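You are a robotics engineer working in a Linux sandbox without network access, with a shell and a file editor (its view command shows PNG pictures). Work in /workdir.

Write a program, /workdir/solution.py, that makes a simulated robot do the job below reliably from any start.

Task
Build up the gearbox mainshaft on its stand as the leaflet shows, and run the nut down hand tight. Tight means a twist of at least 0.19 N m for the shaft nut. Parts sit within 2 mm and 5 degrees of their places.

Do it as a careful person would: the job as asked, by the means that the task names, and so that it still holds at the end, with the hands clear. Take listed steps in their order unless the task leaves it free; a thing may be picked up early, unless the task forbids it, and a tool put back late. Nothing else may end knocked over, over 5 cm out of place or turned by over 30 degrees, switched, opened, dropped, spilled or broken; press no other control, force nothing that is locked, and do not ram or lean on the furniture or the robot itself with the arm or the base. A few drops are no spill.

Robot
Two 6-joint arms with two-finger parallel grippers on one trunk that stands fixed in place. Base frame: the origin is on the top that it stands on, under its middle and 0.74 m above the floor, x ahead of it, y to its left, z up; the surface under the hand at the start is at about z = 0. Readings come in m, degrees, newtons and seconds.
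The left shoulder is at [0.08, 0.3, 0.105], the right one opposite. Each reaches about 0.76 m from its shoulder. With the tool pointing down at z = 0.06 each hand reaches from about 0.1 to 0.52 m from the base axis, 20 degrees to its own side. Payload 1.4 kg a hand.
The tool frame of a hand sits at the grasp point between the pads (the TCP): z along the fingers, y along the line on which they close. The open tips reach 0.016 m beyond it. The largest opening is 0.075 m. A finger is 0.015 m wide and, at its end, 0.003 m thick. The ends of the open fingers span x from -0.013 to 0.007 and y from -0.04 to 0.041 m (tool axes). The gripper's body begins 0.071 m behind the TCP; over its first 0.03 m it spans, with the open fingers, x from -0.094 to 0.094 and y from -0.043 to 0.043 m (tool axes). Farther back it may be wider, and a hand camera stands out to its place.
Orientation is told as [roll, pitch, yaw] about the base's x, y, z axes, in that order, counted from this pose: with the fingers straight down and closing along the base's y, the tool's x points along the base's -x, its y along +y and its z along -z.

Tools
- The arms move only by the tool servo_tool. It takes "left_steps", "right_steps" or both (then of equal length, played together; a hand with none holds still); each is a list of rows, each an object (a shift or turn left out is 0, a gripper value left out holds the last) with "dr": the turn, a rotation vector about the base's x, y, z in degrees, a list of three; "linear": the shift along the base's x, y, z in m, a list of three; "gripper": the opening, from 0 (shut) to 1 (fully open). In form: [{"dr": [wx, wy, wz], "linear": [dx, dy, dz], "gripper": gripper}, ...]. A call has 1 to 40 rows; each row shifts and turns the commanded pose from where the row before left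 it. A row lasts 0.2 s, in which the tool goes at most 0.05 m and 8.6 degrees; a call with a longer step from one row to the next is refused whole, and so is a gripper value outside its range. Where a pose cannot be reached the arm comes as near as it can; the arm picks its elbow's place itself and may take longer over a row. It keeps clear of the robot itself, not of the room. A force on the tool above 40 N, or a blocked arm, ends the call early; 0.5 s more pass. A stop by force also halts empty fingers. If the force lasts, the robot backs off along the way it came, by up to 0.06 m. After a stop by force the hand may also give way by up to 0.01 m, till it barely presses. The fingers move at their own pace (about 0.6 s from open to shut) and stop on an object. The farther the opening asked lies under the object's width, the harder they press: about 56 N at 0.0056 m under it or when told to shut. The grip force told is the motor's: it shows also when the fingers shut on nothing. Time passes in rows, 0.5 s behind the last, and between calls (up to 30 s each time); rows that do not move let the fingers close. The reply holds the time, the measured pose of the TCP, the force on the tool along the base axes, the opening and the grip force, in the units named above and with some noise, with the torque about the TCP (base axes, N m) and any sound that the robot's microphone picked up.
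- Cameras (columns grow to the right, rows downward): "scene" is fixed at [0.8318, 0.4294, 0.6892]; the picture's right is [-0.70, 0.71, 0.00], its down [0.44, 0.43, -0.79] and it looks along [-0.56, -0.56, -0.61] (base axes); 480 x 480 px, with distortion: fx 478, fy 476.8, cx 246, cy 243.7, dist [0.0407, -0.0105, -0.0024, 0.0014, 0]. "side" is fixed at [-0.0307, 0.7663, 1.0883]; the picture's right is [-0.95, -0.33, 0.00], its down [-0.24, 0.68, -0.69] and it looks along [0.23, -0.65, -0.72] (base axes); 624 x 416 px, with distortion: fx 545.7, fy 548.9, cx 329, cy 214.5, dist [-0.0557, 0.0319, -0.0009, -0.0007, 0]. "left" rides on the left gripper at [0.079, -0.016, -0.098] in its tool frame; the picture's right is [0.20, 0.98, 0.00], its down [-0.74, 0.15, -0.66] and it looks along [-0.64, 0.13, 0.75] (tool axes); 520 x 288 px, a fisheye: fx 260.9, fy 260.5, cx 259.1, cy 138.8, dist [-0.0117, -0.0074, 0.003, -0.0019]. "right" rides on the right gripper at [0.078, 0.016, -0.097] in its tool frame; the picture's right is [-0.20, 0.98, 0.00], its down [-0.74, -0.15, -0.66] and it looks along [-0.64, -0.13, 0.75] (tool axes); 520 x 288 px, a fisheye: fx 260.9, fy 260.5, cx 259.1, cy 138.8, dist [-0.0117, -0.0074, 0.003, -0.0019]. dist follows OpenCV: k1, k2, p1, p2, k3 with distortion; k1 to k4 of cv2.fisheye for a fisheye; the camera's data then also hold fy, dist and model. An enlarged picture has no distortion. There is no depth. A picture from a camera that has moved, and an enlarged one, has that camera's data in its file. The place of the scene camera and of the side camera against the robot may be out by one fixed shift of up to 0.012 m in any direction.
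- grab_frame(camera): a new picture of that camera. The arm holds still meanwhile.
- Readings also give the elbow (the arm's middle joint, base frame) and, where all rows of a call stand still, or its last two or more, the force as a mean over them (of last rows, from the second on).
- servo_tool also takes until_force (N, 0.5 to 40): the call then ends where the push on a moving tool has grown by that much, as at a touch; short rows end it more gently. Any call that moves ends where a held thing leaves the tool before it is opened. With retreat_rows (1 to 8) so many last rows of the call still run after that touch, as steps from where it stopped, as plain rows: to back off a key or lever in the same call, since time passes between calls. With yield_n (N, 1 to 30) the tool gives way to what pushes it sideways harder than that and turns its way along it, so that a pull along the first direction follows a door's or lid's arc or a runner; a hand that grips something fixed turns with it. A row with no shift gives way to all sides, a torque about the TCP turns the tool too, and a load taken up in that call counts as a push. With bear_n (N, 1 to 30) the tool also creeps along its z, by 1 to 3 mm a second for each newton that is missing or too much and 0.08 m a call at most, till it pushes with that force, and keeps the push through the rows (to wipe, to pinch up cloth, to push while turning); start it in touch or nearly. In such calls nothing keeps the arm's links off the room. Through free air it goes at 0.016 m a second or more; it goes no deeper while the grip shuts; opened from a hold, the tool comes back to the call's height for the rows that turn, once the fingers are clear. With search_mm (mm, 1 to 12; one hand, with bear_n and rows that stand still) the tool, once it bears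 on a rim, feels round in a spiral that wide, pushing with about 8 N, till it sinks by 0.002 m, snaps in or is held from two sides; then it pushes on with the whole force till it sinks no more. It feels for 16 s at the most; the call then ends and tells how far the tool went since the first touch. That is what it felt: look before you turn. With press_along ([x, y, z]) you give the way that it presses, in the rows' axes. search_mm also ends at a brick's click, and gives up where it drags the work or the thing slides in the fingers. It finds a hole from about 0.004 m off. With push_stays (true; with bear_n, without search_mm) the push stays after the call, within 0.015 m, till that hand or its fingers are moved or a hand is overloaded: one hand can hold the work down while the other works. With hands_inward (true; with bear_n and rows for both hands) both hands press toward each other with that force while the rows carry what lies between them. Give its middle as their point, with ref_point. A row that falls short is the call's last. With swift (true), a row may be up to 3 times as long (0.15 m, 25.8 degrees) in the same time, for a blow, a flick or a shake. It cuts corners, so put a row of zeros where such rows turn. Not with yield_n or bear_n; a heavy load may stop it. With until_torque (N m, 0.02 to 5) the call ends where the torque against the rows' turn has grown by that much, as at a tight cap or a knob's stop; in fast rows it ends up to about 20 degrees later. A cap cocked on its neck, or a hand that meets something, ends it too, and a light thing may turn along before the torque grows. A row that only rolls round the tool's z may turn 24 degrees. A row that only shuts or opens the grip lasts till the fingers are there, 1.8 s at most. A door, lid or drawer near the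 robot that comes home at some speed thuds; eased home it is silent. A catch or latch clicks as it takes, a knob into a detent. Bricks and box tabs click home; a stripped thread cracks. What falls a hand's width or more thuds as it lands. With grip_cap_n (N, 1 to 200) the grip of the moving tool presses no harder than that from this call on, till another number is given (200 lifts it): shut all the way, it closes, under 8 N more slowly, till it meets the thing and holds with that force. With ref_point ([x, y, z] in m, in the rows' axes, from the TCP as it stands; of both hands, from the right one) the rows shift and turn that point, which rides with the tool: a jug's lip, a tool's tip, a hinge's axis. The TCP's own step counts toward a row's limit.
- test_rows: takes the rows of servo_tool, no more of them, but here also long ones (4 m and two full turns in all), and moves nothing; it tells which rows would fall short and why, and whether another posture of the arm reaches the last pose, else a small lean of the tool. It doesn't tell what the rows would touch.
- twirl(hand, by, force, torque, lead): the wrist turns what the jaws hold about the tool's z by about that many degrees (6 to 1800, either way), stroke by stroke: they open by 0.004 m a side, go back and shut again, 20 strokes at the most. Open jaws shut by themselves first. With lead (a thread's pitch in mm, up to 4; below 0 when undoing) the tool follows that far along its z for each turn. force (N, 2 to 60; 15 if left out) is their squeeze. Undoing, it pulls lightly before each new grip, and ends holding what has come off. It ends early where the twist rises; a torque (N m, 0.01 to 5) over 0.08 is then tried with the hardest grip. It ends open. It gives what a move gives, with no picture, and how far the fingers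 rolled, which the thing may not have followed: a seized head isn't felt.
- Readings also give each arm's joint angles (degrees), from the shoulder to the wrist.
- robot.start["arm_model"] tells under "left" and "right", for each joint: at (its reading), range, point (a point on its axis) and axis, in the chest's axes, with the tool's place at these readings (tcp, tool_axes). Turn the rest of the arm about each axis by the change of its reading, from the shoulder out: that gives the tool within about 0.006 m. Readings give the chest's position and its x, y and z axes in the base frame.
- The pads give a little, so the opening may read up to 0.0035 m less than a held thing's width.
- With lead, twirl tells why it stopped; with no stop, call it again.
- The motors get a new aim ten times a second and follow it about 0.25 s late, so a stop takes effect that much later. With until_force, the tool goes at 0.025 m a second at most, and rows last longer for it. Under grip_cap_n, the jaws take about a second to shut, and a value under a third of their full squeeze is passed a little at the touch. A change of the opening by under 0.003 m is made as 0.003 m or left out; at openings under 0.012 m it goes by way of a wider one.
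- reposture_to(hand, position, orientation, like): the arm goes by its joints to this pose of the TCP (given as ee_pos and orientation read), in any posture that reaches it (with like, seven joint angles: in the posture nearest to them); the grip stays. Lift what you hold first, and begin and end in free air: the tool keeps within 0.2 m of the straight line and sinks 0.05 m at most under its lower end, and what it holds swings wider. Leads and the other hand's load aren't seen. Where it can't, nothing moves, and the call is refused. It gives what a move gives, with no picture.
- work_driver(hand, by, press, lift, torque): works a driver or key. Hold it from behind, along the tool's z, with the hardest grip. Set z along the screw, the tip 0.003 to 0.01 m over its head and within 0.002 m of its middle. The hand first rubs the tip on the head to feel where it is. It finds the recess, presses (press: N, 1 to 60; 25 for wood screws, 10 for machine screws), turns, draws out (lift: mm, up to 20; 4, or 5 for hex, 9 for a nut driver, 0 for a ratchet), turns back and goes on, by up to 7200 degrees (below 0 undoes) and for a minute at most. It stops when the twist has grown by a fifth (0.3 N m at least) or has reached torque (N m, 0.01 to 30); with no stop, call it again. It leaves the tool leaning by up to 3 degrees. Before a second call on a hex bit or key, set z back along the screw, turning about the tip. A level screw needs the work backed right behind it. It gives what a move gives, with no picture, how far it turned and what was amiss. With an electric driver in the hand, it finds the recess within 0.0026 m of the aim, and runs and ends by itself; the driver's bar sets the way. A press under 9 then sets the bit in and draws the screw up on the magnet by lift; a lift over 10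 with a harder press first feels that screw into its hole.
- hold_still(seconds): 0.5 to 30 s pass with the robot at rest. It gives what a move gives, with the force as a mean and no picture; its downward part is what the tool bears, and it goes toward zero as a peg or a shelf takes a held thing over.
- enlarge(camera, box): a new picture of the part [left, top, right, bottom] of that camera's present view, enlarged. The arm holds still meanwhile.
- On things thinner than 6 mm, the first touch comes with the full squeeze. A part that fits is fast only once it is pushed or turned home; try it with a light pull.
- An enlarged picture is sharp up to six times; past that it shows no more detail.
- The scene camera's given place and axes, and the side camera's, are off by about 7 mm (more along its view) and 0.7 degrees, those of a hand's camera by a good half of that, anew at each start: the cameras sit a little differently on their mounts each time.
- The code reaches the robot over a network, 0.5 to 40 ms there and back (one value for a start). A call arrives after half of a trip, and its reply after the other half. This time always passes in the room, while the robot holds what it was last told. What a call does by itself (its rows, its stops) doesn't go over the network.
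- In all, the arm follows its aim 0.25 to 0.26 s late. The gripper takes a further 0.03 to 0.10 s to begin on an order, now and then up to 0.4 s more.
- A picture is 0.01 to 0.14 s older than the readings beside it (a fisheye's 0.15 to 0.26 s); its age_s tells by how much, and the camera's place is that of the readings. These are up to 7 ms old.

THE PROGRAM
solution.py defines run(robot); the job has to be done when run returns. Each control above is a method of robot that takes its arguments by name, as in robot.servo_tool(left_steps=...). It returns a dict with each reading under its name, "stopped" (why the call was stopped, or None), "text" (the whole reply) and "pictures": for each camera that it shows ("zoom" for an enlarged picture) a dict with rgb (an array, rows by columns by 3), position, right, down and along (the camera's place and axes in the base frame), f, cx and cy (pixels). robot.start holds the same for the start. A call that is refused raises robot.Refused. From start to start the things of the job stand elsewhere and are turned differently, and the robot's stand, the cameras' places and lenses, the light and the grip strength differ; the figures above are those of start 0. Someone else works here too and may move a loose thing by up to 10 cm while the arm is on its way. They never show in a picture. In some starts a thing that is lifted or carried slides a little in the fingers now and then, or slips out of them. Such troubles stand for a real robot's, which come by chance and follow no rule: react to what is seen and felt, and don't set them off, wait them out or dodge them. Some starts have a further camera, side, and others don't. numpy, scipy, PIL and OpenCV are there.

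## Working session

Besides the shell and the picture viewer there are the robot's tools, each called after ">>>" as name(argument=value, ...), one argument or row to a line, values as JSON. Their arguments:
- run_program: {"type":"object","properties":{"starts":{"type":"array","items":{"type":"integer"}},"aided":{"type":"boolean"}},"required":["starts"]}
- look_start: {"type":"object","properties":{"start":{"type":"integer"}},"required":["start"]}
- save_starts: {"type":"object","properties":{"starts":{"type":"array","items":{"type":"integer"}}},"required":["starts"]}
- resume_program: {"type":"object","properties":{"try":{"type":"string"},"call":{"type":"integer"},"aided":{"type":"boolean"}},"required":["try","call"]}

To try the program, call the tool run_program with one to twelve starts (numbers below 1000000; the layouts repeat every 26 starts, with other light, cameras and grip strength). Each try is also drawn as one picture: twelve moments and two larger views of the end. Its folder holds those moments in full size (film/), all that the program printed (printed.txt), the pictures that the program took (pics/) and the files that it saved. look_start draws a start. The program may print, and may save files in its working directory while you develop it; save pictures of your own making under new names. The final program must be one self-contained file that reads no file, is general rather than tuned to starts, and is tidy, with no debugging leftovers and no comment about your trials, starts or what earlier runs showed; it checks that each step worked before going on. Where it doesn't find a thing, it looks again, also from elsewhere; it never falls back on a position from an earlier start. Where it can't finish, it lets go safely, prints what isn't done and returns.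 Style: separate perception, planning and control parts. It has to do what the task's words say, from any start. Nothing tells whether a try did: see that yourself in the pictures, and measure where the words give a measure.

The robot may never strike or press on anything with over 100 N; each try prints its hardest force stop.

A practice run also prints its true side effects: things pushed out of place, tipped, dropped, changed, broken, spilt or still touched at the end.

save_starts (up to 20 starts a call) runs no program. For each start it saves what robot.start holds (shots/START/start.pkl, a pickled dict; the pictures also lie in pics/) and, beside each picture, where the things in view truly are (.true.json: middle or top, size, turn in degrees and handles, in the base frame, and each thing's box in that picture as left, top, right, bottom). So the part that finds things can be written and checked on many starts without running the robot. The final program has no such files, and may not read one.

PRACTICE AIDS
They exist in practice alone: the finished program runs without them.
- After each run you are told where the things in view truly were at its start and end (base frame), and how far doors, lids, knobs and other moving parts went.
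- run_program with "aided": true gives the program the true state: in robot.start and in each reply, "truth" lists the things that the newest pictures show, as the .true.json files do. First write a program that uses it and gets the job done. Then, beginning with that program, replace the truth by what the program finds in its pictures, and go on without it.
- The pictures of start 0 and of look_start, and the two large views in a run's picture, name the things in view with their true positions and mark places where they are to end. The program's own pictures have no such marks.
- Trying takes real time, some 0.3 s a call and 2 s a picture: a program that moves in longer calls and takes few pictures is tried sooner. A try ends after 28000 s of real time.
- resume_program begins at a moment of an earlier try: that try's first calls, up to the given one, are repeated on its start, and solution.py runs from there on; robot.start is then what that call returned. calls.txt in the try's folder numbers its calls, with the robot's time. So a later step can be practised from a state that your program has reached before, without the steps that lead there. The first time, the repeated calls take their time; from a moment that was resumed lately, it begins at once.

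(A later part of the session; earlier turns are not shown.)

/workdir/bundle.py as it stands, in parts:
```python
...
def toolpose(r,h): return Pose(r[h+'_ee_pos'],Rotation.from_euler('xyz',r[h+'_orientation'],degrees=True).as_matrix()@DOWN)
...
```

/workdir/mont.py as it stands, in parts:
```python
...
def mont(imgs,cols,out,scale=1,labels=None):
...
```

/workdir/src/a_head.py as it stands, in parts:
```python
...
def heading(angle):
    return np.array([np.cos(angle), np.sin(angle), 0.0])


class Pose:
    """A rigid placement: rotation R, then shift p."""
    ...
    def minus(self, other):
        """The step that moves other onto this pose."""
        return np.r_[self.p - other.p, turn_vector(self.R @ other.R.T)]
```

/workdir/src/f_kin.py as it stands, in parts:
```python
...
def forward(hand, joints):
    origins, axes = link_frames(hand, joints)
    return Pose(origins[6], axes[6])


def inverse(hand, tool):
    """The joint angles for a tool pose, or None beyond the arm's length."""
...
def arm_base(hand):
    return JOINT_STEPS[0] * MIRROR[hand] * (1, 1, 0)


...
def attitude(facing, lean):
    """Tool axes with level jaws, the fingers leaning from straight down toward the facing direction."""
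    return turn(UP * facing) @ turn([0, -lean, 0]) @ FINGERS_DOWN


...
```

```bash
cd /workdir && cat lib.py bundle.py explib.py common.py mont.py; cat e2.py; cat t5.py
```

```text
import glob,pickle,json
for _f in sorted(glob.glob('/workdir/src/*.py')): exec(compile(open(_f).read(),_f,'exec'))
from mont import mont
np.set_printoptions(precision=4,suppress=True,linewidth=200)
def loadpic(f):
    p=json.load(open(f[:-4]+'.json')); p['rgb']=cv2.imread(f)[...,::-1].copy(); return p
def overlay(view,items,scale=2,gamma=0.7,blockers=(),im=None):
    if im is None:
        im=(255*(view.rgb[...,::-1]/255.)**gamma).astype(np.uint8)
        im=cv2.resize(im,None,fx=scale,fy=scale,interpolation=cv2.INTER_CUBIC)
    for k,(shape,pose) in enumerate(items):
        P,px,n=visible_edges(view,shape,pose,blockers)
        for u in px: cv2.circle(im,tuple(np.round(((u+.5)*scale-.5)*16).astype(int)),14,[(0,0,255),(0,255,0),(255,0,255),(255,255,0)][k%4],-1,cv2.LINE_AA,4)
    return im
from lib import *
DOWN=np.diag([-1.,1,-1])
def toolpose(r,h): return Pose(r[h+'_ee_pos'],Rotation.from_euler('xyz',r[h+'_orientation'],degrees=True).as_matrix()@DOWN)
def nominal(h):
    s=1 if h=='right' else -1
    R=np.array([[-s*0.2030,0.9792,0],[-0.7378,-s*0.1530,-0.6574],[-0.6438,-s*0.1335,0.7535]]).T
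    return Pose([0.0786,s*0.01635,-0.0985],Rotation.from_matrix(R).as_matrix())
def bundle(make,par,sig,obs,poses,priors,spreads,reaches=(6,4,3,2,2),par0=None,verbose=True):
    """make(par,extra)->Shape; obs: list of (view,pose index,extra,blockers). par dict; sig dict of free params' prior sigma."""
    names=list(sig); par=dict(par); par0=dict(par0 or par); n=len(names); N=n+6*len(poses); poses=list(poses)
    for reach in reaches:
        data=[]; cache={}
        for view,k,extra,bl in obs:
            if extra not in cache:
                s0=make(par,extra); ss=[]
                for m in names:
                    for e in (1e-4,-1e-4):
                        s=make({**par,m:par[m]+e},extra)
                        if len(s.points)==len(s0.points) and len(s.walls)==len(s0.walls): break
                    ss.append((s,e))
                cache[extra]=(s0,ss)
            s0,ss=cache[extra]; pose=poses[k]; eye=pose.inv.p
            P0,_=s0.edges(eye); pts,px,nr=visible_edges(view,s0,pose,bl)
            if len(pts)<12: continue
            from scipy.spatial import cKDTree
            idx=cKDTree(pose(P0)).query(pts)[1]
            Js=np.stack([((view.pixels(pose(s.edges(eye)[0][idx]))-px)*nr).sum(1)/e for s,e in ss],1) if n else np.zeros((len(pts),0))
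            off,q=edge_candidates(view,px,nr,1.5*reach+1,1.0 if reach<6 else 1.6)
            data.append((np.hstack([Js,pose_jacobian(view,pose,pts,px,nr)]),np.r_[np.arange(n),n+6*k+np.arange(6)],off,q))
        T=np.zeros((N,N)); known=np.zeros(N)
        for j,m in enumerate(names): T[j,j]=1/sig[m]**2; known[j]=par[m]-par0[m]
        for k in range(len(poses)):
            s=slice(n+6*k,n+6*k+6); T[s,s]=np.linalg.inv(spreads[k]); known[s]=poses[k].minus(priors[k])
        step=np.zeros(N)
        for width in reach*np.array([.7,.55,.45,.35,.35]):
            H=T.copy(); g=-T@(known+step); sc=[]; rs=[]
            for J,ix,off,q in data:
                miss=off-(J@step[ix])[:,None]; m=q*np.exp(-.5*(miss/width)**2); sh=m/(m.sum(1,keepdims=True)+.15)
                H[np.ix_(ix,ix)]+=(J.T*sh.sum(1))@J/(2.5*width)**2; g[ix]+=J.T@(sh*miss).sum(1)/(2.5*width)**2
                sc.append(m.max(1).mean()); rs.append(np.sqrt((sh*miss**2).sum()/sh.sum()))
            step+=np.linalg.solve(H,g)
        for j,m in enumerate(names): par[m]+=step[j]
        poses=[p.moved(step[n+6*k:n+6*k+6]) for k,p in enumerate(poses)]
    sd=np.sqrt(np.diag(np.linalg.inv(H)))[:n]
    if verbose:
        print('scores',np.round(sc,2)[:40],'rms %.2f'%np.mean(rs))
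        print(', '.join('%s=%.2f(%.2f)'%(m,par[m],s) for m,s in zip(names,sd)))
    return par,poses,np.array(sc)
def cov(pos,ang): return np.diag(np.r_[np.ones(3)*np.array(pos)*MM,np.ones(3)*np.array(ang)*DEG]**2)
def search(view,shape,prior,spread,reach,depths=(1,),spins=(0,),blockers=(),top=4):
    c=[]
    for d in depths:
        for a in spins:
            c+=coarse_places(view,shape,Pose(prior.p*d,prior.R).spun(a),reach,blockers)
    c.sort(key=lambda t:-t[0])
    return max((refine(view,shape,p,p,spread,blockers) for s,p in c[:top]),key=lambda f:f.score)
import numpy as np, cv2, time, pickle
from scipy.spatial.transform import Rotation as Rot
np.set_printoptions(precision=4,suppress=True,linewidth=200)
DOWN=np.diag([-1.,1,-1])
def ori(o): return Rot.from_euler('xyz',o,degrees=True).as_matrix()@DOWN
def eul(R): return Rot.from_matrix(R@DOWN).as_euler('xyz',degrees=True)
def project(p,P):
    P=np.atleast_2d(np.asarray(P,float))
    R=np.array([p['right'],p['down'],p['along']],float)
    X=(P-np.asarray(p['position']))@R.T
    fy=p.get('fy',p['f'])
    m=p.get('model')
    if m=='fisheye':
        r=np.hypot(X[:,0],X[:,1]); th=np.arctan2(r,X[:,2]); k=p['dist']
        td=th*(1+k[0]*th**2+k[1]*th**4+k[2]*th**6+k[3]*th**8)
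        x=X[:,0]/np.maximum(r,1e-12)*td; y=X[:,1]/np.maximum(r,1e-12)*td
    else:
        x=X[:,0]/X[:,2]; y=X[:,1]/X[:,2]
        if m=='radial':
            k=p['dist']; r2=x*x+y*y; g=1+k[0]*r2+k[1]*r2**2+k[4]*r2**3
            x,y=x*g+2*k[2]*x*y+k[3]*(r2+2*x*x), y*g+k[2]*(r2+2*y*y)+2*k[3]*x*y
    return np.c_[p['f']*x+p['cx'],fy*y+p['cy']]
class X:
    def __init__(s,robot):
        s.r=robot; s.last=robot.start; s.cmd={h:s.pose(h) for h in('left','right')}; s.cams=dict(robot.start['pictures']); s.n=0; s.log=[]
    def pose(s,h): return np.array(s.last[h+'_ee_pos']),ori(s.last[h+'_orientation'])
    def show(s,h,tag=''):
        r=s.last; p,R=s.pose(h)
        print(tag,'t %.1f'%r['t'],h,'p',p,'o',r[h+'_orientation'],'err',(p-s.cmd[h][0])*1000,np.degrees(Rot.from_matrix(R@s.cmd[h][1].T).as_rotvec()).round(1),'F',r[h+'_contact_force'],'T',r[h+'_wrist_torque'],'w',r[h+'_width'],r[h+'_grasp_force'],r['stopped'] or '')
    def go(s,h,p,R,v=0.03,w=6,grip=None,rest=1,quiet=False,**kw):
        p=np.array(p,float); p0,R0=s.cmd[h]
        rv=np.degrees(Rot.from_matrix(R@R0.T).as_rotvec())
        n=int(max(1,np.ceil(np.linalg.norm(p-p0)/v),np.ceil(np.linalg.norm(rv)/w)))
        rows=[{'linear':((p-p0)/n).tolist(),'dr':(rv/n).tolist()} for _ in range(n)]+[{'linear':[0,0,0]} for _ in range(rest)]
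        if grip is not None:
            for r in rows: r['gripper']=grip
        for i in range(0,len(rows),40):
            s.last=s.r.servo_tool(**{h+'_steps':rows[i:i+40]},**kw)
        s.cmd[h]=(p,R)
        if not quiet: s.show(h)
        return s.last
    def grip(s,h,g,**kw):
        s.last=s.r.servo_tool(**{h+'_steps':[{'gripper':g}]},**kw); s.show(h,'grip')
    def grab(s,c):
        p=s.r.grab_frame(camera=c)['pictures'][c]; s.cams[c]=p; return p
    def zoom(s,c,P,half):
        u,v=project(s.cams[c],P)[0]
        H,W=s.cams[c]['rgb'].shape[:2]
        u=np.clip(u,half,W-half); v=np.clip(v,half,H-half)
        return s.r.enlarge(camera=c,box=[int(u-half),int(v-half),int(u-half)+2*half,int(v-half)+2*half])['pictures']['zoom']
def frame(h,p,lean,spin=0):
    b=np.array([0.06,0.3 if h=='left' else -0.3])
    az=np.degrees(np.arctan2(p[1]-b[1],p[0]-b[0]))
    return ori([0,-lean,az+spin])
LIM=np.radians([[-148,173],[-88,118],[2,175],[-88,88],[2,178],[-118,118]])
def rx(a): c,s=np.cos(a),np.sin(a); return np.array([[1,0,0],[0,c,-s],[0,s,c]])
def ry(a): c,s=np.cos(a),np.sin(a); return np.array([[c,0,s],[0,1,0],[-s,0,c]])
def rz(a): c,s=np.cos(a),np.sin(a); return np.array([[c,-s,0],[s,c,0],[0,0,1]])
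R0_=np.array([[1,0,0],[0,0,1],[0,-1,0.]]); MM=np.diag([1,-1.,1])
def ik(p,R,side):
    if side=='left': p=MM@p; R=MM@R@MM
    w=p-R@np.array([0.044,0,0.1663])
    d=w-np.array([0.06,-0.3,0.105])
    q1=np.arctan2(d[1],d[0]); r=np.hypot(d[0],d[1])-0.02
    Q=rz(-q1)@R@R0_.T
    q5=np.arccos(np.clip(Q[1,1],-1,1)); a=np.arctan2(Q[0,1],Q[2,1]); q6=np.arctan2(Q[1,0],-Q[1,2])
    x=r-0.074*np.sin(a); z=d[2]-0.074*np.cos(a)
    L1=0.264; L2=np.hypot(0.06,0.245); off=np.arctan2(0.06,0.245)
    c=(x*x+z*z-L1*L1-L2*L2)/(2*L1*L2)
    if abs(c)>1: return None
    e=np.arccos(c); q2=np.arctan2(x,z)-np.arctan2(L2*np.sin(e),L1+L2*np.cos(e)); q3=e+off
    q4=(a-q2-q3+np.pi)%(2*np.pi)-np.pi
    return np.array([q1,q2,q3,q4,q5,q6])
def fk(q,side):
    R=rz(q[0]); p=np.array([0.06,-0.3,0.105])+R@[0.02,0,0]
    R=R@ry(q[1]); p=p+R@[0,0,0.264]; R=R@ry(q[2]); p=p+R@[-0.06,0,0.245]; R=R@ry(q[3]); p=p+R@[0,0,0.074]
    R=R@rx(q[4])@ry(q[5])@R0_; p=p+R@[0.044,0,0.1663]
    return (MM@p,MM@R@MM) if side=='left' else (p,R)
def margin(q): return -99 if q is None else np.degrees(min((q-LIM[:,0]).min(),(LIM[:,1]-q).min()))
def jrows(h,a,b,step=0.1):
    q0=ik(*a,h); q1=ik(*b,h); n=int(np.ceil(np.abs(q1-q0).max()/step*1.3))+1
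    P=[a]+[fk(q0+(q1-q0)*k/n,h) for k in range(1,n)]+[b]
    return [{'linear':(P[k+1][0]-P[k][0]).tolist(),'dr':np.degrees(Rot.from_matrix(P[k+1][1]@P[k][1].T).as_rotvec()).tolist()} for k in range(n)]
def jgo(x,h,p,R,rest=2):
    p=np.array(p,float)
    if margin(ik(p,R,h))<2: return False
    rows=jrows(h,x.cmd[h],(p,R))+[{'linear':[0,0,0]}]*rest
    if len(rows)>40 or 'short' in x.r.test_rows(**{h+'_steps':rows})['text']: return False
    x.last=x.r.servo_tool(**{h+'_steps':rows}); x.cmd[h]=(p,R)
    if x.last['stopped'] or 'out of reach' in x.last['text']: print('TROUBLE',x.last['text']); raise SystemExit
    return True
def viewpose(h,c,dist,el,az,upang):
    # camera looks at c from distance dist, elevation el; c lies upang degrees off the camera axis toward the fingers' way
    lean=90-el-41+upang
    R=ori([0,-lean,az]); d=np.array([np.cos(np.radians(el))*np.cos(np.radians(az)),np.cos(np.radians(el))*np.sin(np.radians(az)),-np.sin(np.radians(el))])
    cam=np.array(c)-dist*d
    return cam-R@np.array([0.079,0.016 if h=='right' else -0.016,-0.098]),R
def rec(x): return {k:v for k,v in x.last.items() if k!='pictures'}
def azim(h,c): return np.degrees(np.arctan2(c[1]-(0.3 if h=='left' else -0.3),c[0]-0.06))
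def high(x,h,az): return jgo(x,h,np.array([0.06+0.27*np.cos(np.radians(az)),(0.3 if h=='left' else -0.3)+0.27*np.sin(np.radians(az)),0.225]),ori([0,-28,az]))
import json,pickle,numpy as np,cv2,glob
def truth(s):
    d={}
    for c in ['scene','side','left','right']:
        try: t=json.load(open(f'shots/{s}/pics/000_{c}.true.json'))
        except: continue
        for th in t['things']:
            n=th['name']
            if n=='synchro ring': n+=' up' if th['tilt']>90 else ' down'
            d[n]=th
    return d
def start(s): return pickle.load(open(f'shots/{s}/start.pkl','rb'))
def project(p,P):
    P=np.atleast_2d(np.asarray(P,float))
    R=np.array([p['right'],p['down'],p['along']],float)
    X=(P-np.asarray(p['position']))@R.T
    fy=p.get('fy',p['f'])
    m=p.get('model')
    if m=='fisheye':
        r=np.hypot(X[:,0],X[:,1]); th=np.arctan2(r,X[:,2]); k=p['dist']
        td=th*(1+k[0]*th**2+k[1]*th**4+k[2]*th**6+k[3]*th**8)
        x=X[:,0]/np.maximum(r,1e-12)*td; y=X[:,1]/np.maximum(r,1e-12)*td
    else:
        x=X[:,0]/X[:,2]; y=X[:,1]/X[:,2]
        if m=='radial':
            k=p['dist']; r2=x*x+y*y; g=1+k[0]*r2+k[1]*r2**2+k[4]*r2**3
            x,y=x*g+2*k[2]*x*y+k[3]*(r2+2*x*x), y*g+k[2]*(r2+2*y*y)+2*k[3]*x*y
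    return np.c_[p['f']*x+p['cx'],fy*y+p['cy']]
def ortho(p,z=0,x0=-0.05,x1=0.65,y0=-0.7,y1=0.7,res=0.002):
    xs=np.arange(x1,x0,-res); ys=np.arange(y1,y0,-res)
    X,Y=np.meshgrid(xs,ys,indexing='ij')
    uv=project(p,np.c_[X.ravel(),Y.ravel(),np.full(X.size,z)]).astype(np.float32).reshape(*X.shape,2)
    return cv2.remap(p['rgb'],uv[...,0],uv[...,1],cv2.INTER_LINEAR),X,Y
def loadpic(f):
    p=json.load(open(f[:-4]+'.json')); p['rgb']=cv2.imread(f)[...,::-1].copy(); return p
import sys,cv2,numpy as np
def mont(imgs,cols,out,scale=1,labels=None):
    ims=[cv2.imread(i) if isinstance(i,str) else i for i in imgs]
    ims=[cv2.resize(i,None,fx=scale,fy=scale,interpolation=cv2.INTER_CUBIC if scale>1 else cv2.INTER_AREA) if scale!=1 else i.copy() for i in ims]
    h=max(i.shape[0] for i in ims);w=max(i.shape[1] for i in ims)
    rows=(len(ims)+cols-1)//cols
    M=np.zeros((rows*h,cols*w,3),np.uint8)
    for k,i in enumerate(ims):
        if i.ndim==2: i=cv2.cvtColor(i,cv2.COLOR_GRAY2BGR)
        if labels: cv2.putText(i,str(labels[k]),(3,14),0,0.45,(0,255,255),1)
        M[k//cols*h:k//cols*h+i.shape[0],k%cols*w:k%cols*w+i.shape[1]]=i
    cv2.imwrite(out,M)
if __name__=='__main__':
    mont(sys.argv[4:],int(sys.argv[2]),sys.argv[1],float(sys.argv[3]),labels=[a.split('/')[-1][:-4] for a in sys.argv[4:]])
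def run(robot):
    x=X(robot)
    things=robot.start['truth']
    out=[]; fing=[]
    high(x,'left',20); high(x,'right',-20)
    for h in('right','left'):
        jgo(x,h,[0.3,0.4 if h=='left' else -0.4,0.12],ori([0,5,20 if h=='left' else -20]))
        for g in (1,0.6,0.3,0):
            x.last=robot.servo_tool(**{h+'_steps':[{'gripper':g},{},{}]})
            f=x.grab(h); z=robot.enlarge(camera=h,box=[130,50,390,288])['pictures']['zoom']
            fing.append((h,rec(x),f,z))
        robot.servo_tool(**{h+'_steps':[{'gripper':1}]})
        high(x,h,20 if h=='left' else -20)
        for t in things:
            c=np.array(t['centre'])
            if t['name'] in('leaflet','parts board'): continue
            if (c[1]>0.03)!=(h=='left'): continue
            az=azim(h,c)
            high(x,h,az)
            for dist,el,up in((0.17,66,15),(0.16,45,12),(0.15,28,8)):
                if not jgo(x,h,*viewpose(h,c,dist,el,az,up),rest=3): print('skip',t['name'],el); continue
                f=x.grab(h)
                z=x.zoom(h,c,int(max(44,261*(t['size'][0]/2+0.012)/dist)))
                out.append((t,h,rec(x),f,z))
            high(x,h,az)
        high(x,h,20 if h=='left' else -20)
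    pickle.dump(out,open('parts.pkl','wb')); pickle.dump(fing,open('fing.pkl','wb'))
from bundle import *
def make(p,w):
    L=[]
    for s in(1,-1):
        f=lambda x,y,z:np.array([x,s*(y+w/2),z])
        def seg(a,b,t0=0,t1=1): return (a+(b-a)*t0,a+(b-a)*t1)
        A=f(p['ax'],p['iy'],p['az']);B=f(p['bx'],p['by'],-30); T=f(p['tx'],p['ty'],p['tz']); K=f(p['kx'],p['ky'],p['kz']); K2=f(p['mx'],p['my'],-40)
        L+=[seg(A,B,.05,1),seg(T,K,.08,.92),seg(K,K2,.08,1),seg(f(p['ax'],p['iy'],p['az']),f(p['tx'],p['iy'],p['ez']),.2,.8),(f(p['tx'],.3,p['ez']),f(p['tx'],2.2,p['ez']))]
    return Shape([(0,0),(1,0),(1,1)],lines=L,spacing=1.0)
par=dict(ax=-7,az=15,bx=-39,by=1,iy=0.2,tx=6,ty=2.5,tz=15.5,kx=7,ky=7,kz=-14,mx=8,my=17,ez=15.5)
obs=[];poses=[];pri=[];sp=[]
def msp(h):
    a=np.array([0,0,1.]); C=cov(3,.4); C[:3,:3]+=np.outer(a,a)*(4*MM)**2; return C
for run in('007_start21','007_start3'):
    F=pickle.load(open(f'runs/{run}/fing.pkl','rb'))
    for h in HANDS:
        fs=[f for f in F if f[0]==h and f[1][h+'_width']>.04]
        v=View(fs[0][3]); P=search(v,make(par,75),nominal(h).inv,cov(3,.3),24,depths=np.arange(.92,1.09,.02)).pose
        for f in fs: obs.append((View(f[3]),len(poses),round(f[1][h+'_width']*1000,1),()))
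        poses.append(P); pri.append(nominal(h).inv); sp.append(msp(h))
sig={k:3 for k in par}; sig['iy']=.3; sig['tx']=.3; sig['tz']=.1
par,poses,sc=bundle(make,par,sig,obs,poses,pri,sp,reaches=(8,6,4,3,2,2))
for p,q in zip(poses,pri): print(p.minus(q)/([MM]*3+[DEG]*3))
mont([overlay(o[0],[(make(par,o[2]),poses[o[1]])],1.5,.5)[100:620] for o in obs[:4]],2,'v/a.png')
for s in range(40):
    S=pickle.load(open(f'shots/{s}/start.pkl','rb'))
    for h in HANDS:
        v=View(S['pictures'][h]); f=search(v,make(par,75),nominal(h).inv,cov(3,.3),14,depths=np.arange(.9,1.11,.02))
        obs.append((v,len(poses),75.,())); poses.append(f.pose); pri.append(nominal(h).inv); sp.append(msp(h))
sig['tx']=3; sig['tz']=.1
par,poses,sc=bundle(make,par,sig,obs,poses,pri,sp,reaches=(3,2,2,2))
D=np.array([p.minus(q)/([MM]*3+[DEG]*3) for p,q in zip(poses,pri)]); print(D.mean(0),D.std(0),np.abs(D).max(0))
```

View /workdir/start0/pics/000_scene.png

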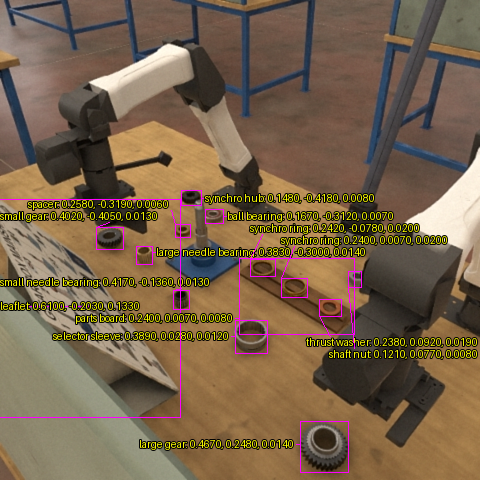

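```bash
cd /workdir && python3 mont.py v/a.png 3 1 runs/003_start1/pics/011_zoom.png runs/004_start1/pics/041_zoom.png runs/004_start1/pics/046_zoom.png runs/004_start1/pics/047_zoom.png runs/004_start1/pics/048_zoom.png runs/004_start1/pics/049_zoom.png; ls runs/003_start1/pics runs/004_start1/pics
```

```text
runs/003_start1/pics:
000_left.json
000_left.png
000_right.json
000_right.png
000_scene.json
000_scene.png
000_side.json
000_side.png
001_zoom.json
001_zoom.png
002_zoom.json
002_zoom.png
003_zoom.json
003_zoom.png
004_zoom.json
004_zoom.png
005_zoom.json
005_zoom.png
006_zoom.json
006_zoom.png
007_zoom.json
007_zoom.png
008_zoom.json
008_zoom.png
009_zoom.json
009_zoom.png
010_zoom.json
010_zoom.png
011_zoom.json
011_zoom.png
012_zoom.json
012_zoom.png
013_zoom.json
013_zoom.png
014_left.json
014_left.png

runs/004_start1/pics:
000_left.json
000_left.png
000_right.json
000_right.png
000_scene.json
000_scene.png
000_side.json
000_side.png
038_right.json
038_right.png
039_scene.json
039_scene.png
040_side.json
040_side.png
041_zoom.json
041_zoom.png
042_zoom.json
042_zoom.png
043_zoom.json
043_zoom.png
045_right.json
045_right.png
046_zoom.json
046_zoom.png
047_zoom.json
047_zoom.png
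048_zoom.json
048_zoom.png
049_zoom.json
049_zoom.png
051_zoom.json
051_zoom.png
052_zoom.json
052_zoom.png
055_zoom.json
055_zoom.png
056_zoom.json
056_zoom.png
058_zoom.json
058_zoom.png
059_zoom.json
059_zoom.png
```

View /workdir/v/a.png

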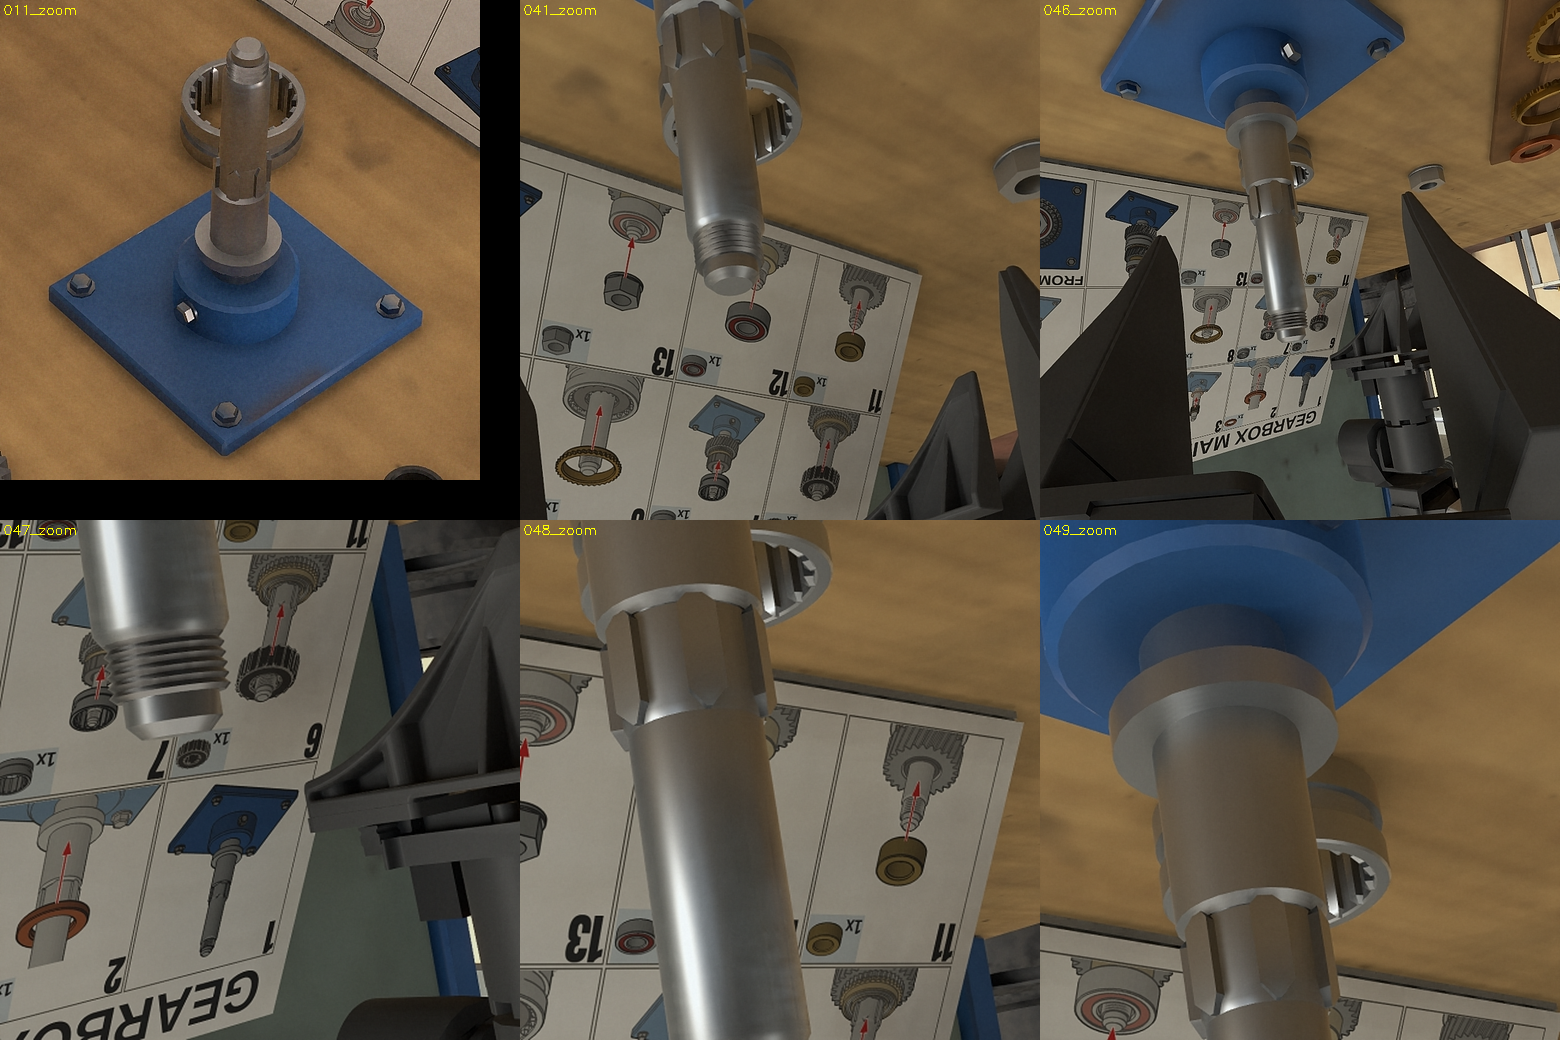

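```bash
cd /workdir && cat > build.py <<'EOF'
"""build.py [experiment.py]: src/*.py (+ an experiment that overrides run) -> solution.py"""
import glob,sys
files=sorted(glob.glob('/workdir/src/*.py'))+sys.argv[1:]
text='\n\n\n'.join(open(f).read().strip('\n') for f in files)+'\n'
open('/workdir/solution.py','w').write(text)
compile(text,'solution.py','exec'); print(len(text.splitlines()),'lines')
EOF
mkdir -p x && cat > x/fric.py <<'EOF'
import pickle
def rpose(r,h): return Pose(r[h+'_ee_pos'],Rotation.from_euler('xyz',r[h+'_orientation'],degrees=True).as_matrix()@FINGERS_DOWN)
def run(robot):
    cmd={h:rpose(robot.start,h) for h in HANDS}; log=[]
    def go(qs,n=1,rest=0):
        st={}
        for h in HANDS:
            q0=inverse(h,cmd[h]); rows=[]
            for k in range(1,n+1):
                P=forward(h,q0+(qs[h]-q0)*k/n); d=P.minus(cmd[h]); cmd[h]=P
                rows.append({'linear':d[:3].tolist(),'dr':(d[3:]/DEG).tolist()})
            st[h+'_steps']=rows+[{'linear':[0,0,0]}]*rest
        r=robot.servo_tool(**st)
        if r['stopped'] or 'reach' in r['text']: print(r['text'])
        log.append((qs,{k:v for k,v in r.items() if k!='pictures'}))
    def at(r,z,az=0): return {h:inverse(h,Pose(arm_base(h)+heading(az*MIRROR[h][1])*r+UP*z,attitude(az*MIRROR[h][1],30*DEG))) for h in HANDS}
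    go(at(.3,.22),12,2)
    base=at(.3,.22,-.3); go(base,8,2)
    tri=lambda x:2*abs((x+.75)%1*2-1)-1
    per=np.array([40,44,36,48,32,52]); amp=np.array([1.5,2,2,3,3,3])*DEG
    for k in range(110): go({h:base[h]+amp*tri(k/per) for h in HANDS})
    rng=np.random.default_rng(0)
    for k in range(40):
        b=at(rng.uniform(.25,.42),rng.uniform(.2,.23),rng.uniform(-.5,-.1)); e=np.r_[0,0,0,rng.uniform(-.15,0),rng.uniform(-.2,.2,2)]
        go({h:b[h]+e for h in HANDS},8,k%3)
    pickle.dump(log,open('log.pkl','wb'))
EOF
python3 build.py x/fric.py
```

```text
536 lines
```

>>> run_program(
  starts=[1,3,8],
)

```text
start 1: the program ran to its end; ended at 183 s after 152 calls; force stops 0; side effects: none; picture: runs/008_start1/film.png
truly, at the start (base frame, m): thrust washer middle [0.244, 0.272, 0.019], turned -114.0 degrees; large needle bearing middle [0.097, -0.115, 0.014], turned -39.0 degrees; large gear middle [0.13, -0.001, 0.014], turned 38.0 degrees; synchro ring middle [0.209, 0.195, 0.02], turned -114.0 degrees; synchro hub middle [0.354, -0.161, 0.008], turned 88.0 degrees; selector sleeve middle [0.382, 0.086, 0.012], turned 53.0 degrees; synchro ring middle [0.174, 0.118, 0.02], turned -114.0 degrees; small needle bearing middle [0.274, -0.137, 0.013], turned -97.0 degrees; small gear middle [0.277, -0.275, 0.013], turned -65.0 degrees; spacer middle [0.466, -0.265, 0.006], turned -123.0 degrees; ball bearing middle [0.164, -0.206, 0.007], turned 2.0 degrees; shaft nut middle [0.34, 0.256, 0.008], turned -38.0 degrees; parts board middle [0.209, 0.195, 0.008], turned -114.0 degrees; leaflet middle [0.552, 0.095, 0.133], turned -88.0 degrees
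truly, at the end (base frame, m): thrust washer middle [0.244, 0.272, 0.019], turned -114.0 degrees; large needle bearing middle [0.097, -0.115, 0.014], turned -39.0 degrees; large gear middle [0.13, -0.001, 0.014], turned 38.0 degrees; synchro ring middle [0.209, 0.195, 0.02], turned -114.0 degrees; synchro hub middle [0.354, -0.161, 0.008], turned 88.0 degrees; selector sleeve middle [0.382, 0.086, 0.012], turned 53.0 degrees; synchro ring middle [0.174, 0.118, 0.02], turned -114.0 degrees; small needle bearing middle [0.274, -0.137, 0.013], turned -97.0 degrees; small gear middle [0.277, -0.275, 0.013], turned -65.0 degrees; spacer middle [0.466, -0.265, 0.006], turned -123.0 degrees; ball bearing middle [0.164, -0.206, 0.007], turned 2.0 degrees; shaft nut middle [0.34, 0.256, 0.008], turned -38.0 degrees; parts board middle [0.209, 0.195, 0.008], turned -114.0 degrees; leaflet middle [0.552, 0.095, 0.133], turned -88.0 degrees

start 3: the program ran to its end; ended at 181 s after 152 calls; force stops 0; side effects: none; picture: runs/008_start3/film.png
truly, at the start (base frame, m): thrust washer middle [0.143, 0.182, 0.019], turned -58.0 degrees; large needle bearing middle [0.44, -0.184, 0.014], turned 103.0 degrees; large gear middle [0.436, 0.337, 0.014], turned 103.0 degrees; synchro ring middle [0.188, 0.11, 0.02], turned -58.0 degrees; synchro hub middle [0.338, 0.095, 0.008], turned -54.0 degrees; selector sleeve middle [0.483, 0.21, 0.012], turned -93.0 degrees; synchro ring middle [0.233, 0.037, 0.02], turned -58.0 degrees; small needle bearing middle [0.168, -0.207, 0.013], turned -87.0 degrees; small gear middle [0.225, -0.351, 0.013], turned -59.0 degrees; spacer middle [0.324, -0.287, 0.006], turned -122.0 degrees; ball bearing middle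 [0.175, -0.104, 0.007], turned 159.0 degrees; shaft nut middle [0.364, 0.216, 0.008], turned -150.0 degrees; leaflet middle [0.594, -0.071, 0.133], turned -93.0 degrees; parts board middle [0.188, 0.11, 0.008], turned -58.0 degrees
truly, at the end (base frame, m): thrust washer middle [0.143, 0.182, 0.019], turned -58.0 degrees; large needle bearing middle [0.44, -0.184, 0.014], turned 103.0 degrees; large gear middle [0.436, 0.337, 0.014], turned 103.0 degrees; synchro ring middle [0.188, 0.11, 0.02], turned -58.0 degrees; synchro hub middle [0.338, 0.095, 0.008], turned -54.0 degrees; selector sleeve middle [0.483, 0.21, 0.012], turned -93.0 degrees; synchro ring middle [0.233, 0.037, 0.02], turned -58.0 degrees; small needle bearing middle [0.168, -0.207, 0.013], turned -87.0 degrees; small gear middle [0.225, -0.351, 0.013], turned -59.0 degrees; spacer middle [0.324, -0.287, 0.006], turned -122.0 degrees; ball bearing middle [0.175, -0.104, 0.007], turned 159.0 degrees; shaft nut middle [0.364, 0.216, 0.008], turned -150.0 degrees; parts board middle [0.188, 0.11, 0.008], turned -58.0 degrees

start 8: the program ran to its end; ended at 181 s after 152 calls; force stops 0; side effects: none; picture: runs/008_start8/film.png
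truly, at the start (base frame, m): thrust washer middle [0.259, 0.209, 0.019], turned -69.0 degrees; large needle bearing middle [0.133, -0.353, 0.014], turned 138.0 degrees; large gear middle [0.424, 0.188, 0.014], turned 165.0 degrees; synchro ring middle [0.289, 0.13, 0.02], turned -69.0 degrees; synchro hub middle [0.333, -0.221, 0.008], turned -124.0 degrees; selector sleeve middle [0.429, -0.005, 0.012], turned -112.0 degrees; synchro ring middle [0.319, 0.05, 0.02], turned -69.0 degrees; small needle bearing middle [0.118, -0.152, 0.013], turned 36.0 degrees; small gear middle [0.344, -0.343, 0.013], turned -115.0 degrees; spacer middle [0.241, -0.279, 0.006], turned 78.0 degrees; ball bearing middle [0.44, -0.448, 0.007], turned 46.0 degrees; shaft nut middle [0.18, 0.329, 0.008], turned 20.0 degrees; parts board middle [0.289, 0.13, 0.008], turned -69.0 degrees; leaflet middle [0.618, -0.104, 0.133], turned -100.0 degrees
truly, at the end (base frame, m): thrust washer middle [0.259, 0.209, 0.019], turned -69.0 degrees; large needle bearing middle [0.133, -0.353, 0.014], turned 138.0 degrees; large gear middle [0.424, 0.188, 0.014], turned 165.0 degrees; synchro ring middle [0.289, 0.13, 0.02], turned -69.0 degrees; synchro hub middle [0.333, -0.221, 0.008], turned -124.0 degrees; selector sleeve middle [0.429, -0.005, 0.012], turned -112.0 degrees; synchro ring middle [0.319, 0.05, 0.02], turned -69.0 degrees; small needle bearing middle [0.118, -0.152, 0.013], turned 36.0 degrees; small gear middle [0.344, -0.343, 0.013], turned -115.0 degrees; spacer middle [0.241, -0.279, 0.006], turned 78.0 degrees; ball bearing middle [0.44, -0.448, 0.007], turned 46.0 degrees; shaft nut middle [0.18, 0.329, 0.008], turned 20.0 degrees; parts board middle [0.289, 0.13,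 0.008], turned -69.0 degrees
```

```bash
cd /workdir && cat > t8.py <<'EOF'
from bundle import *
def plot(ax,x,y,col,xr,yr):
    H,W=ax.shape[:2]; u=((np.array(x)-xr[0])/(xr[1]-xr[0])*W); v=H-((np.array(y)-yr[0])/(yr[1]-yr[0])*H)
    for a,b in zip(u,v): cv2.circle(ax,(int(a),int(b)),2,col,-1)
    cv2.polylines(ax,[np.c_[u,v].astype(np.int32)],False,col,1)
ims=[]
for s in (1,3,8):
  L=pickle.load(open(f'runs/008_start{s}/log.pkl','rb'))
  for h in HANDS[1:] if s!=1 else HANDS:
    Q=np.array([l[0][h] for l in L])/DEG; M=np.array([inverse(h,toolpose(l[1],h)) for l in L])/DEG
    for j in range(6):
        ax=np.full((250,250,3),255,np.uint8); c=Q[1,j]
        for g in range(-3,4): plot(ax,[-4,4],[g,g],(220,220,220),(-3.5,3.5),(-3.5,3.5)); plot(ax,[g,g],[-4,4],(220,220,220),(-3.5,3.5),(-3.5,3.5))
        plot(ax,Q[1:112,j]-c,M[1:112,j]-c,(200,0,0),(-3.5,3.5),(-3.5,3.5)); ims.append(ax)
    d=np.sign(np.diff(Q,axis=0))[111:]; e=(M-Q)[112:]; big=np.abs(np.diff(Q,axis=0))[111:]>3
    print(s,h,' | '.join('%+.2f(%.2f) %+.2f(%.2f)'%(e[(d[:,j]>0)&big[:,j],j].mean(),e[(d[:,j]>0)&big[:,j],j].std(),e[(d[:,j]<0)&big[:,j],j].mean(),e[(d[:,j]<0)&big[:,j],j].std()) for j in range(6)))
mont(ims,6,'v/a.png')
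print(L[-1][1]['text'])
EOF
python3 t8.py
```

```text
1 left -0.36(0.20) +0.54(0.15) | -1.09(0.30) +0.90(0.22) | -0.69(0.30) +1.54(0.48) | -1.29(0.20) +1.37(0.28) | -1.08(0.20) +1.20(0.17) | -0.66(0.21) +0.94(0.25)
1 right -0.28(0.31) +0.49(0.18) | -1.28(0.29) +1.06(0.37) | -0.90(0.42) +1.84(0.47) | -1.26(0.27) +1.20(0.36) | -1.34(0.30) +1.31(0.14) | -0.59(0.19) +0.98(0.30)
3 right -0.20(0.15) +0.49(0.16) | -1.11(0.26) +0.83(0.29) | -0.74(0.27) +1.49(0.30) | -1.46(0.21) +1.54(0.33) | -1.10(0.24) +1.33(0.23) | -0.62(0.18) +1.07(0.28)
8 right -0.45(0.19) +0.44(0.20) | -0.97(0.33) +0.88(0.27) | -0.82(0.31) +1.36(0.47) | -0.97(0.28) +1.41(0.28) | -1.01(0.20) +1.02(0.20) | -1.03(0.28) +1.12(0.27)
t: 180.6
left_ee_pos: [0.3186, 0.406, 0.2228]
left_orientation: [-5.8, -32.5, 35.6]
left_contact_force: [1.9, 0.1, 2.9]
left_wrist_torque: [0.07, -0.05, -0.03]
left_width: 0.075
left_grasp_force: 0.1
left_joint angles: [-23.4, -15.6, 0.0, 98.8, 63.9, 90.8, 10.3]
left_elbow: [0.0131, 0.2799, 0.3589]
right_ee_pos: [0.319, -0.4055, 0.2239]
right_orientation: [6.1, -32.6, -35.8]
right_contact_force: [1.3, -1.2, 1.9]
right_wrist_torque: [-0.06, -0.04, 0.01]
right_width: 0.075
right_grasp_force: 0.0
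right_joint angles: [-23.4, -15.6, 0.0, 98.6, 63.9, 90.7, 10.4]
right_elbow: [0.0132, -0.2803, 0.3591]
left joints allow a turn about the tool's z of: [140.0, -110.0]
right joints allow a turn about the tool's z of: [110.0, -140.0]
chest position: [0.0, -0.0, 0.1049]
chest axes: [[1.0, 0.0, 0.0], [0.0, 1.0, 0.0], [0.0, 0.0, 1.0]]
```

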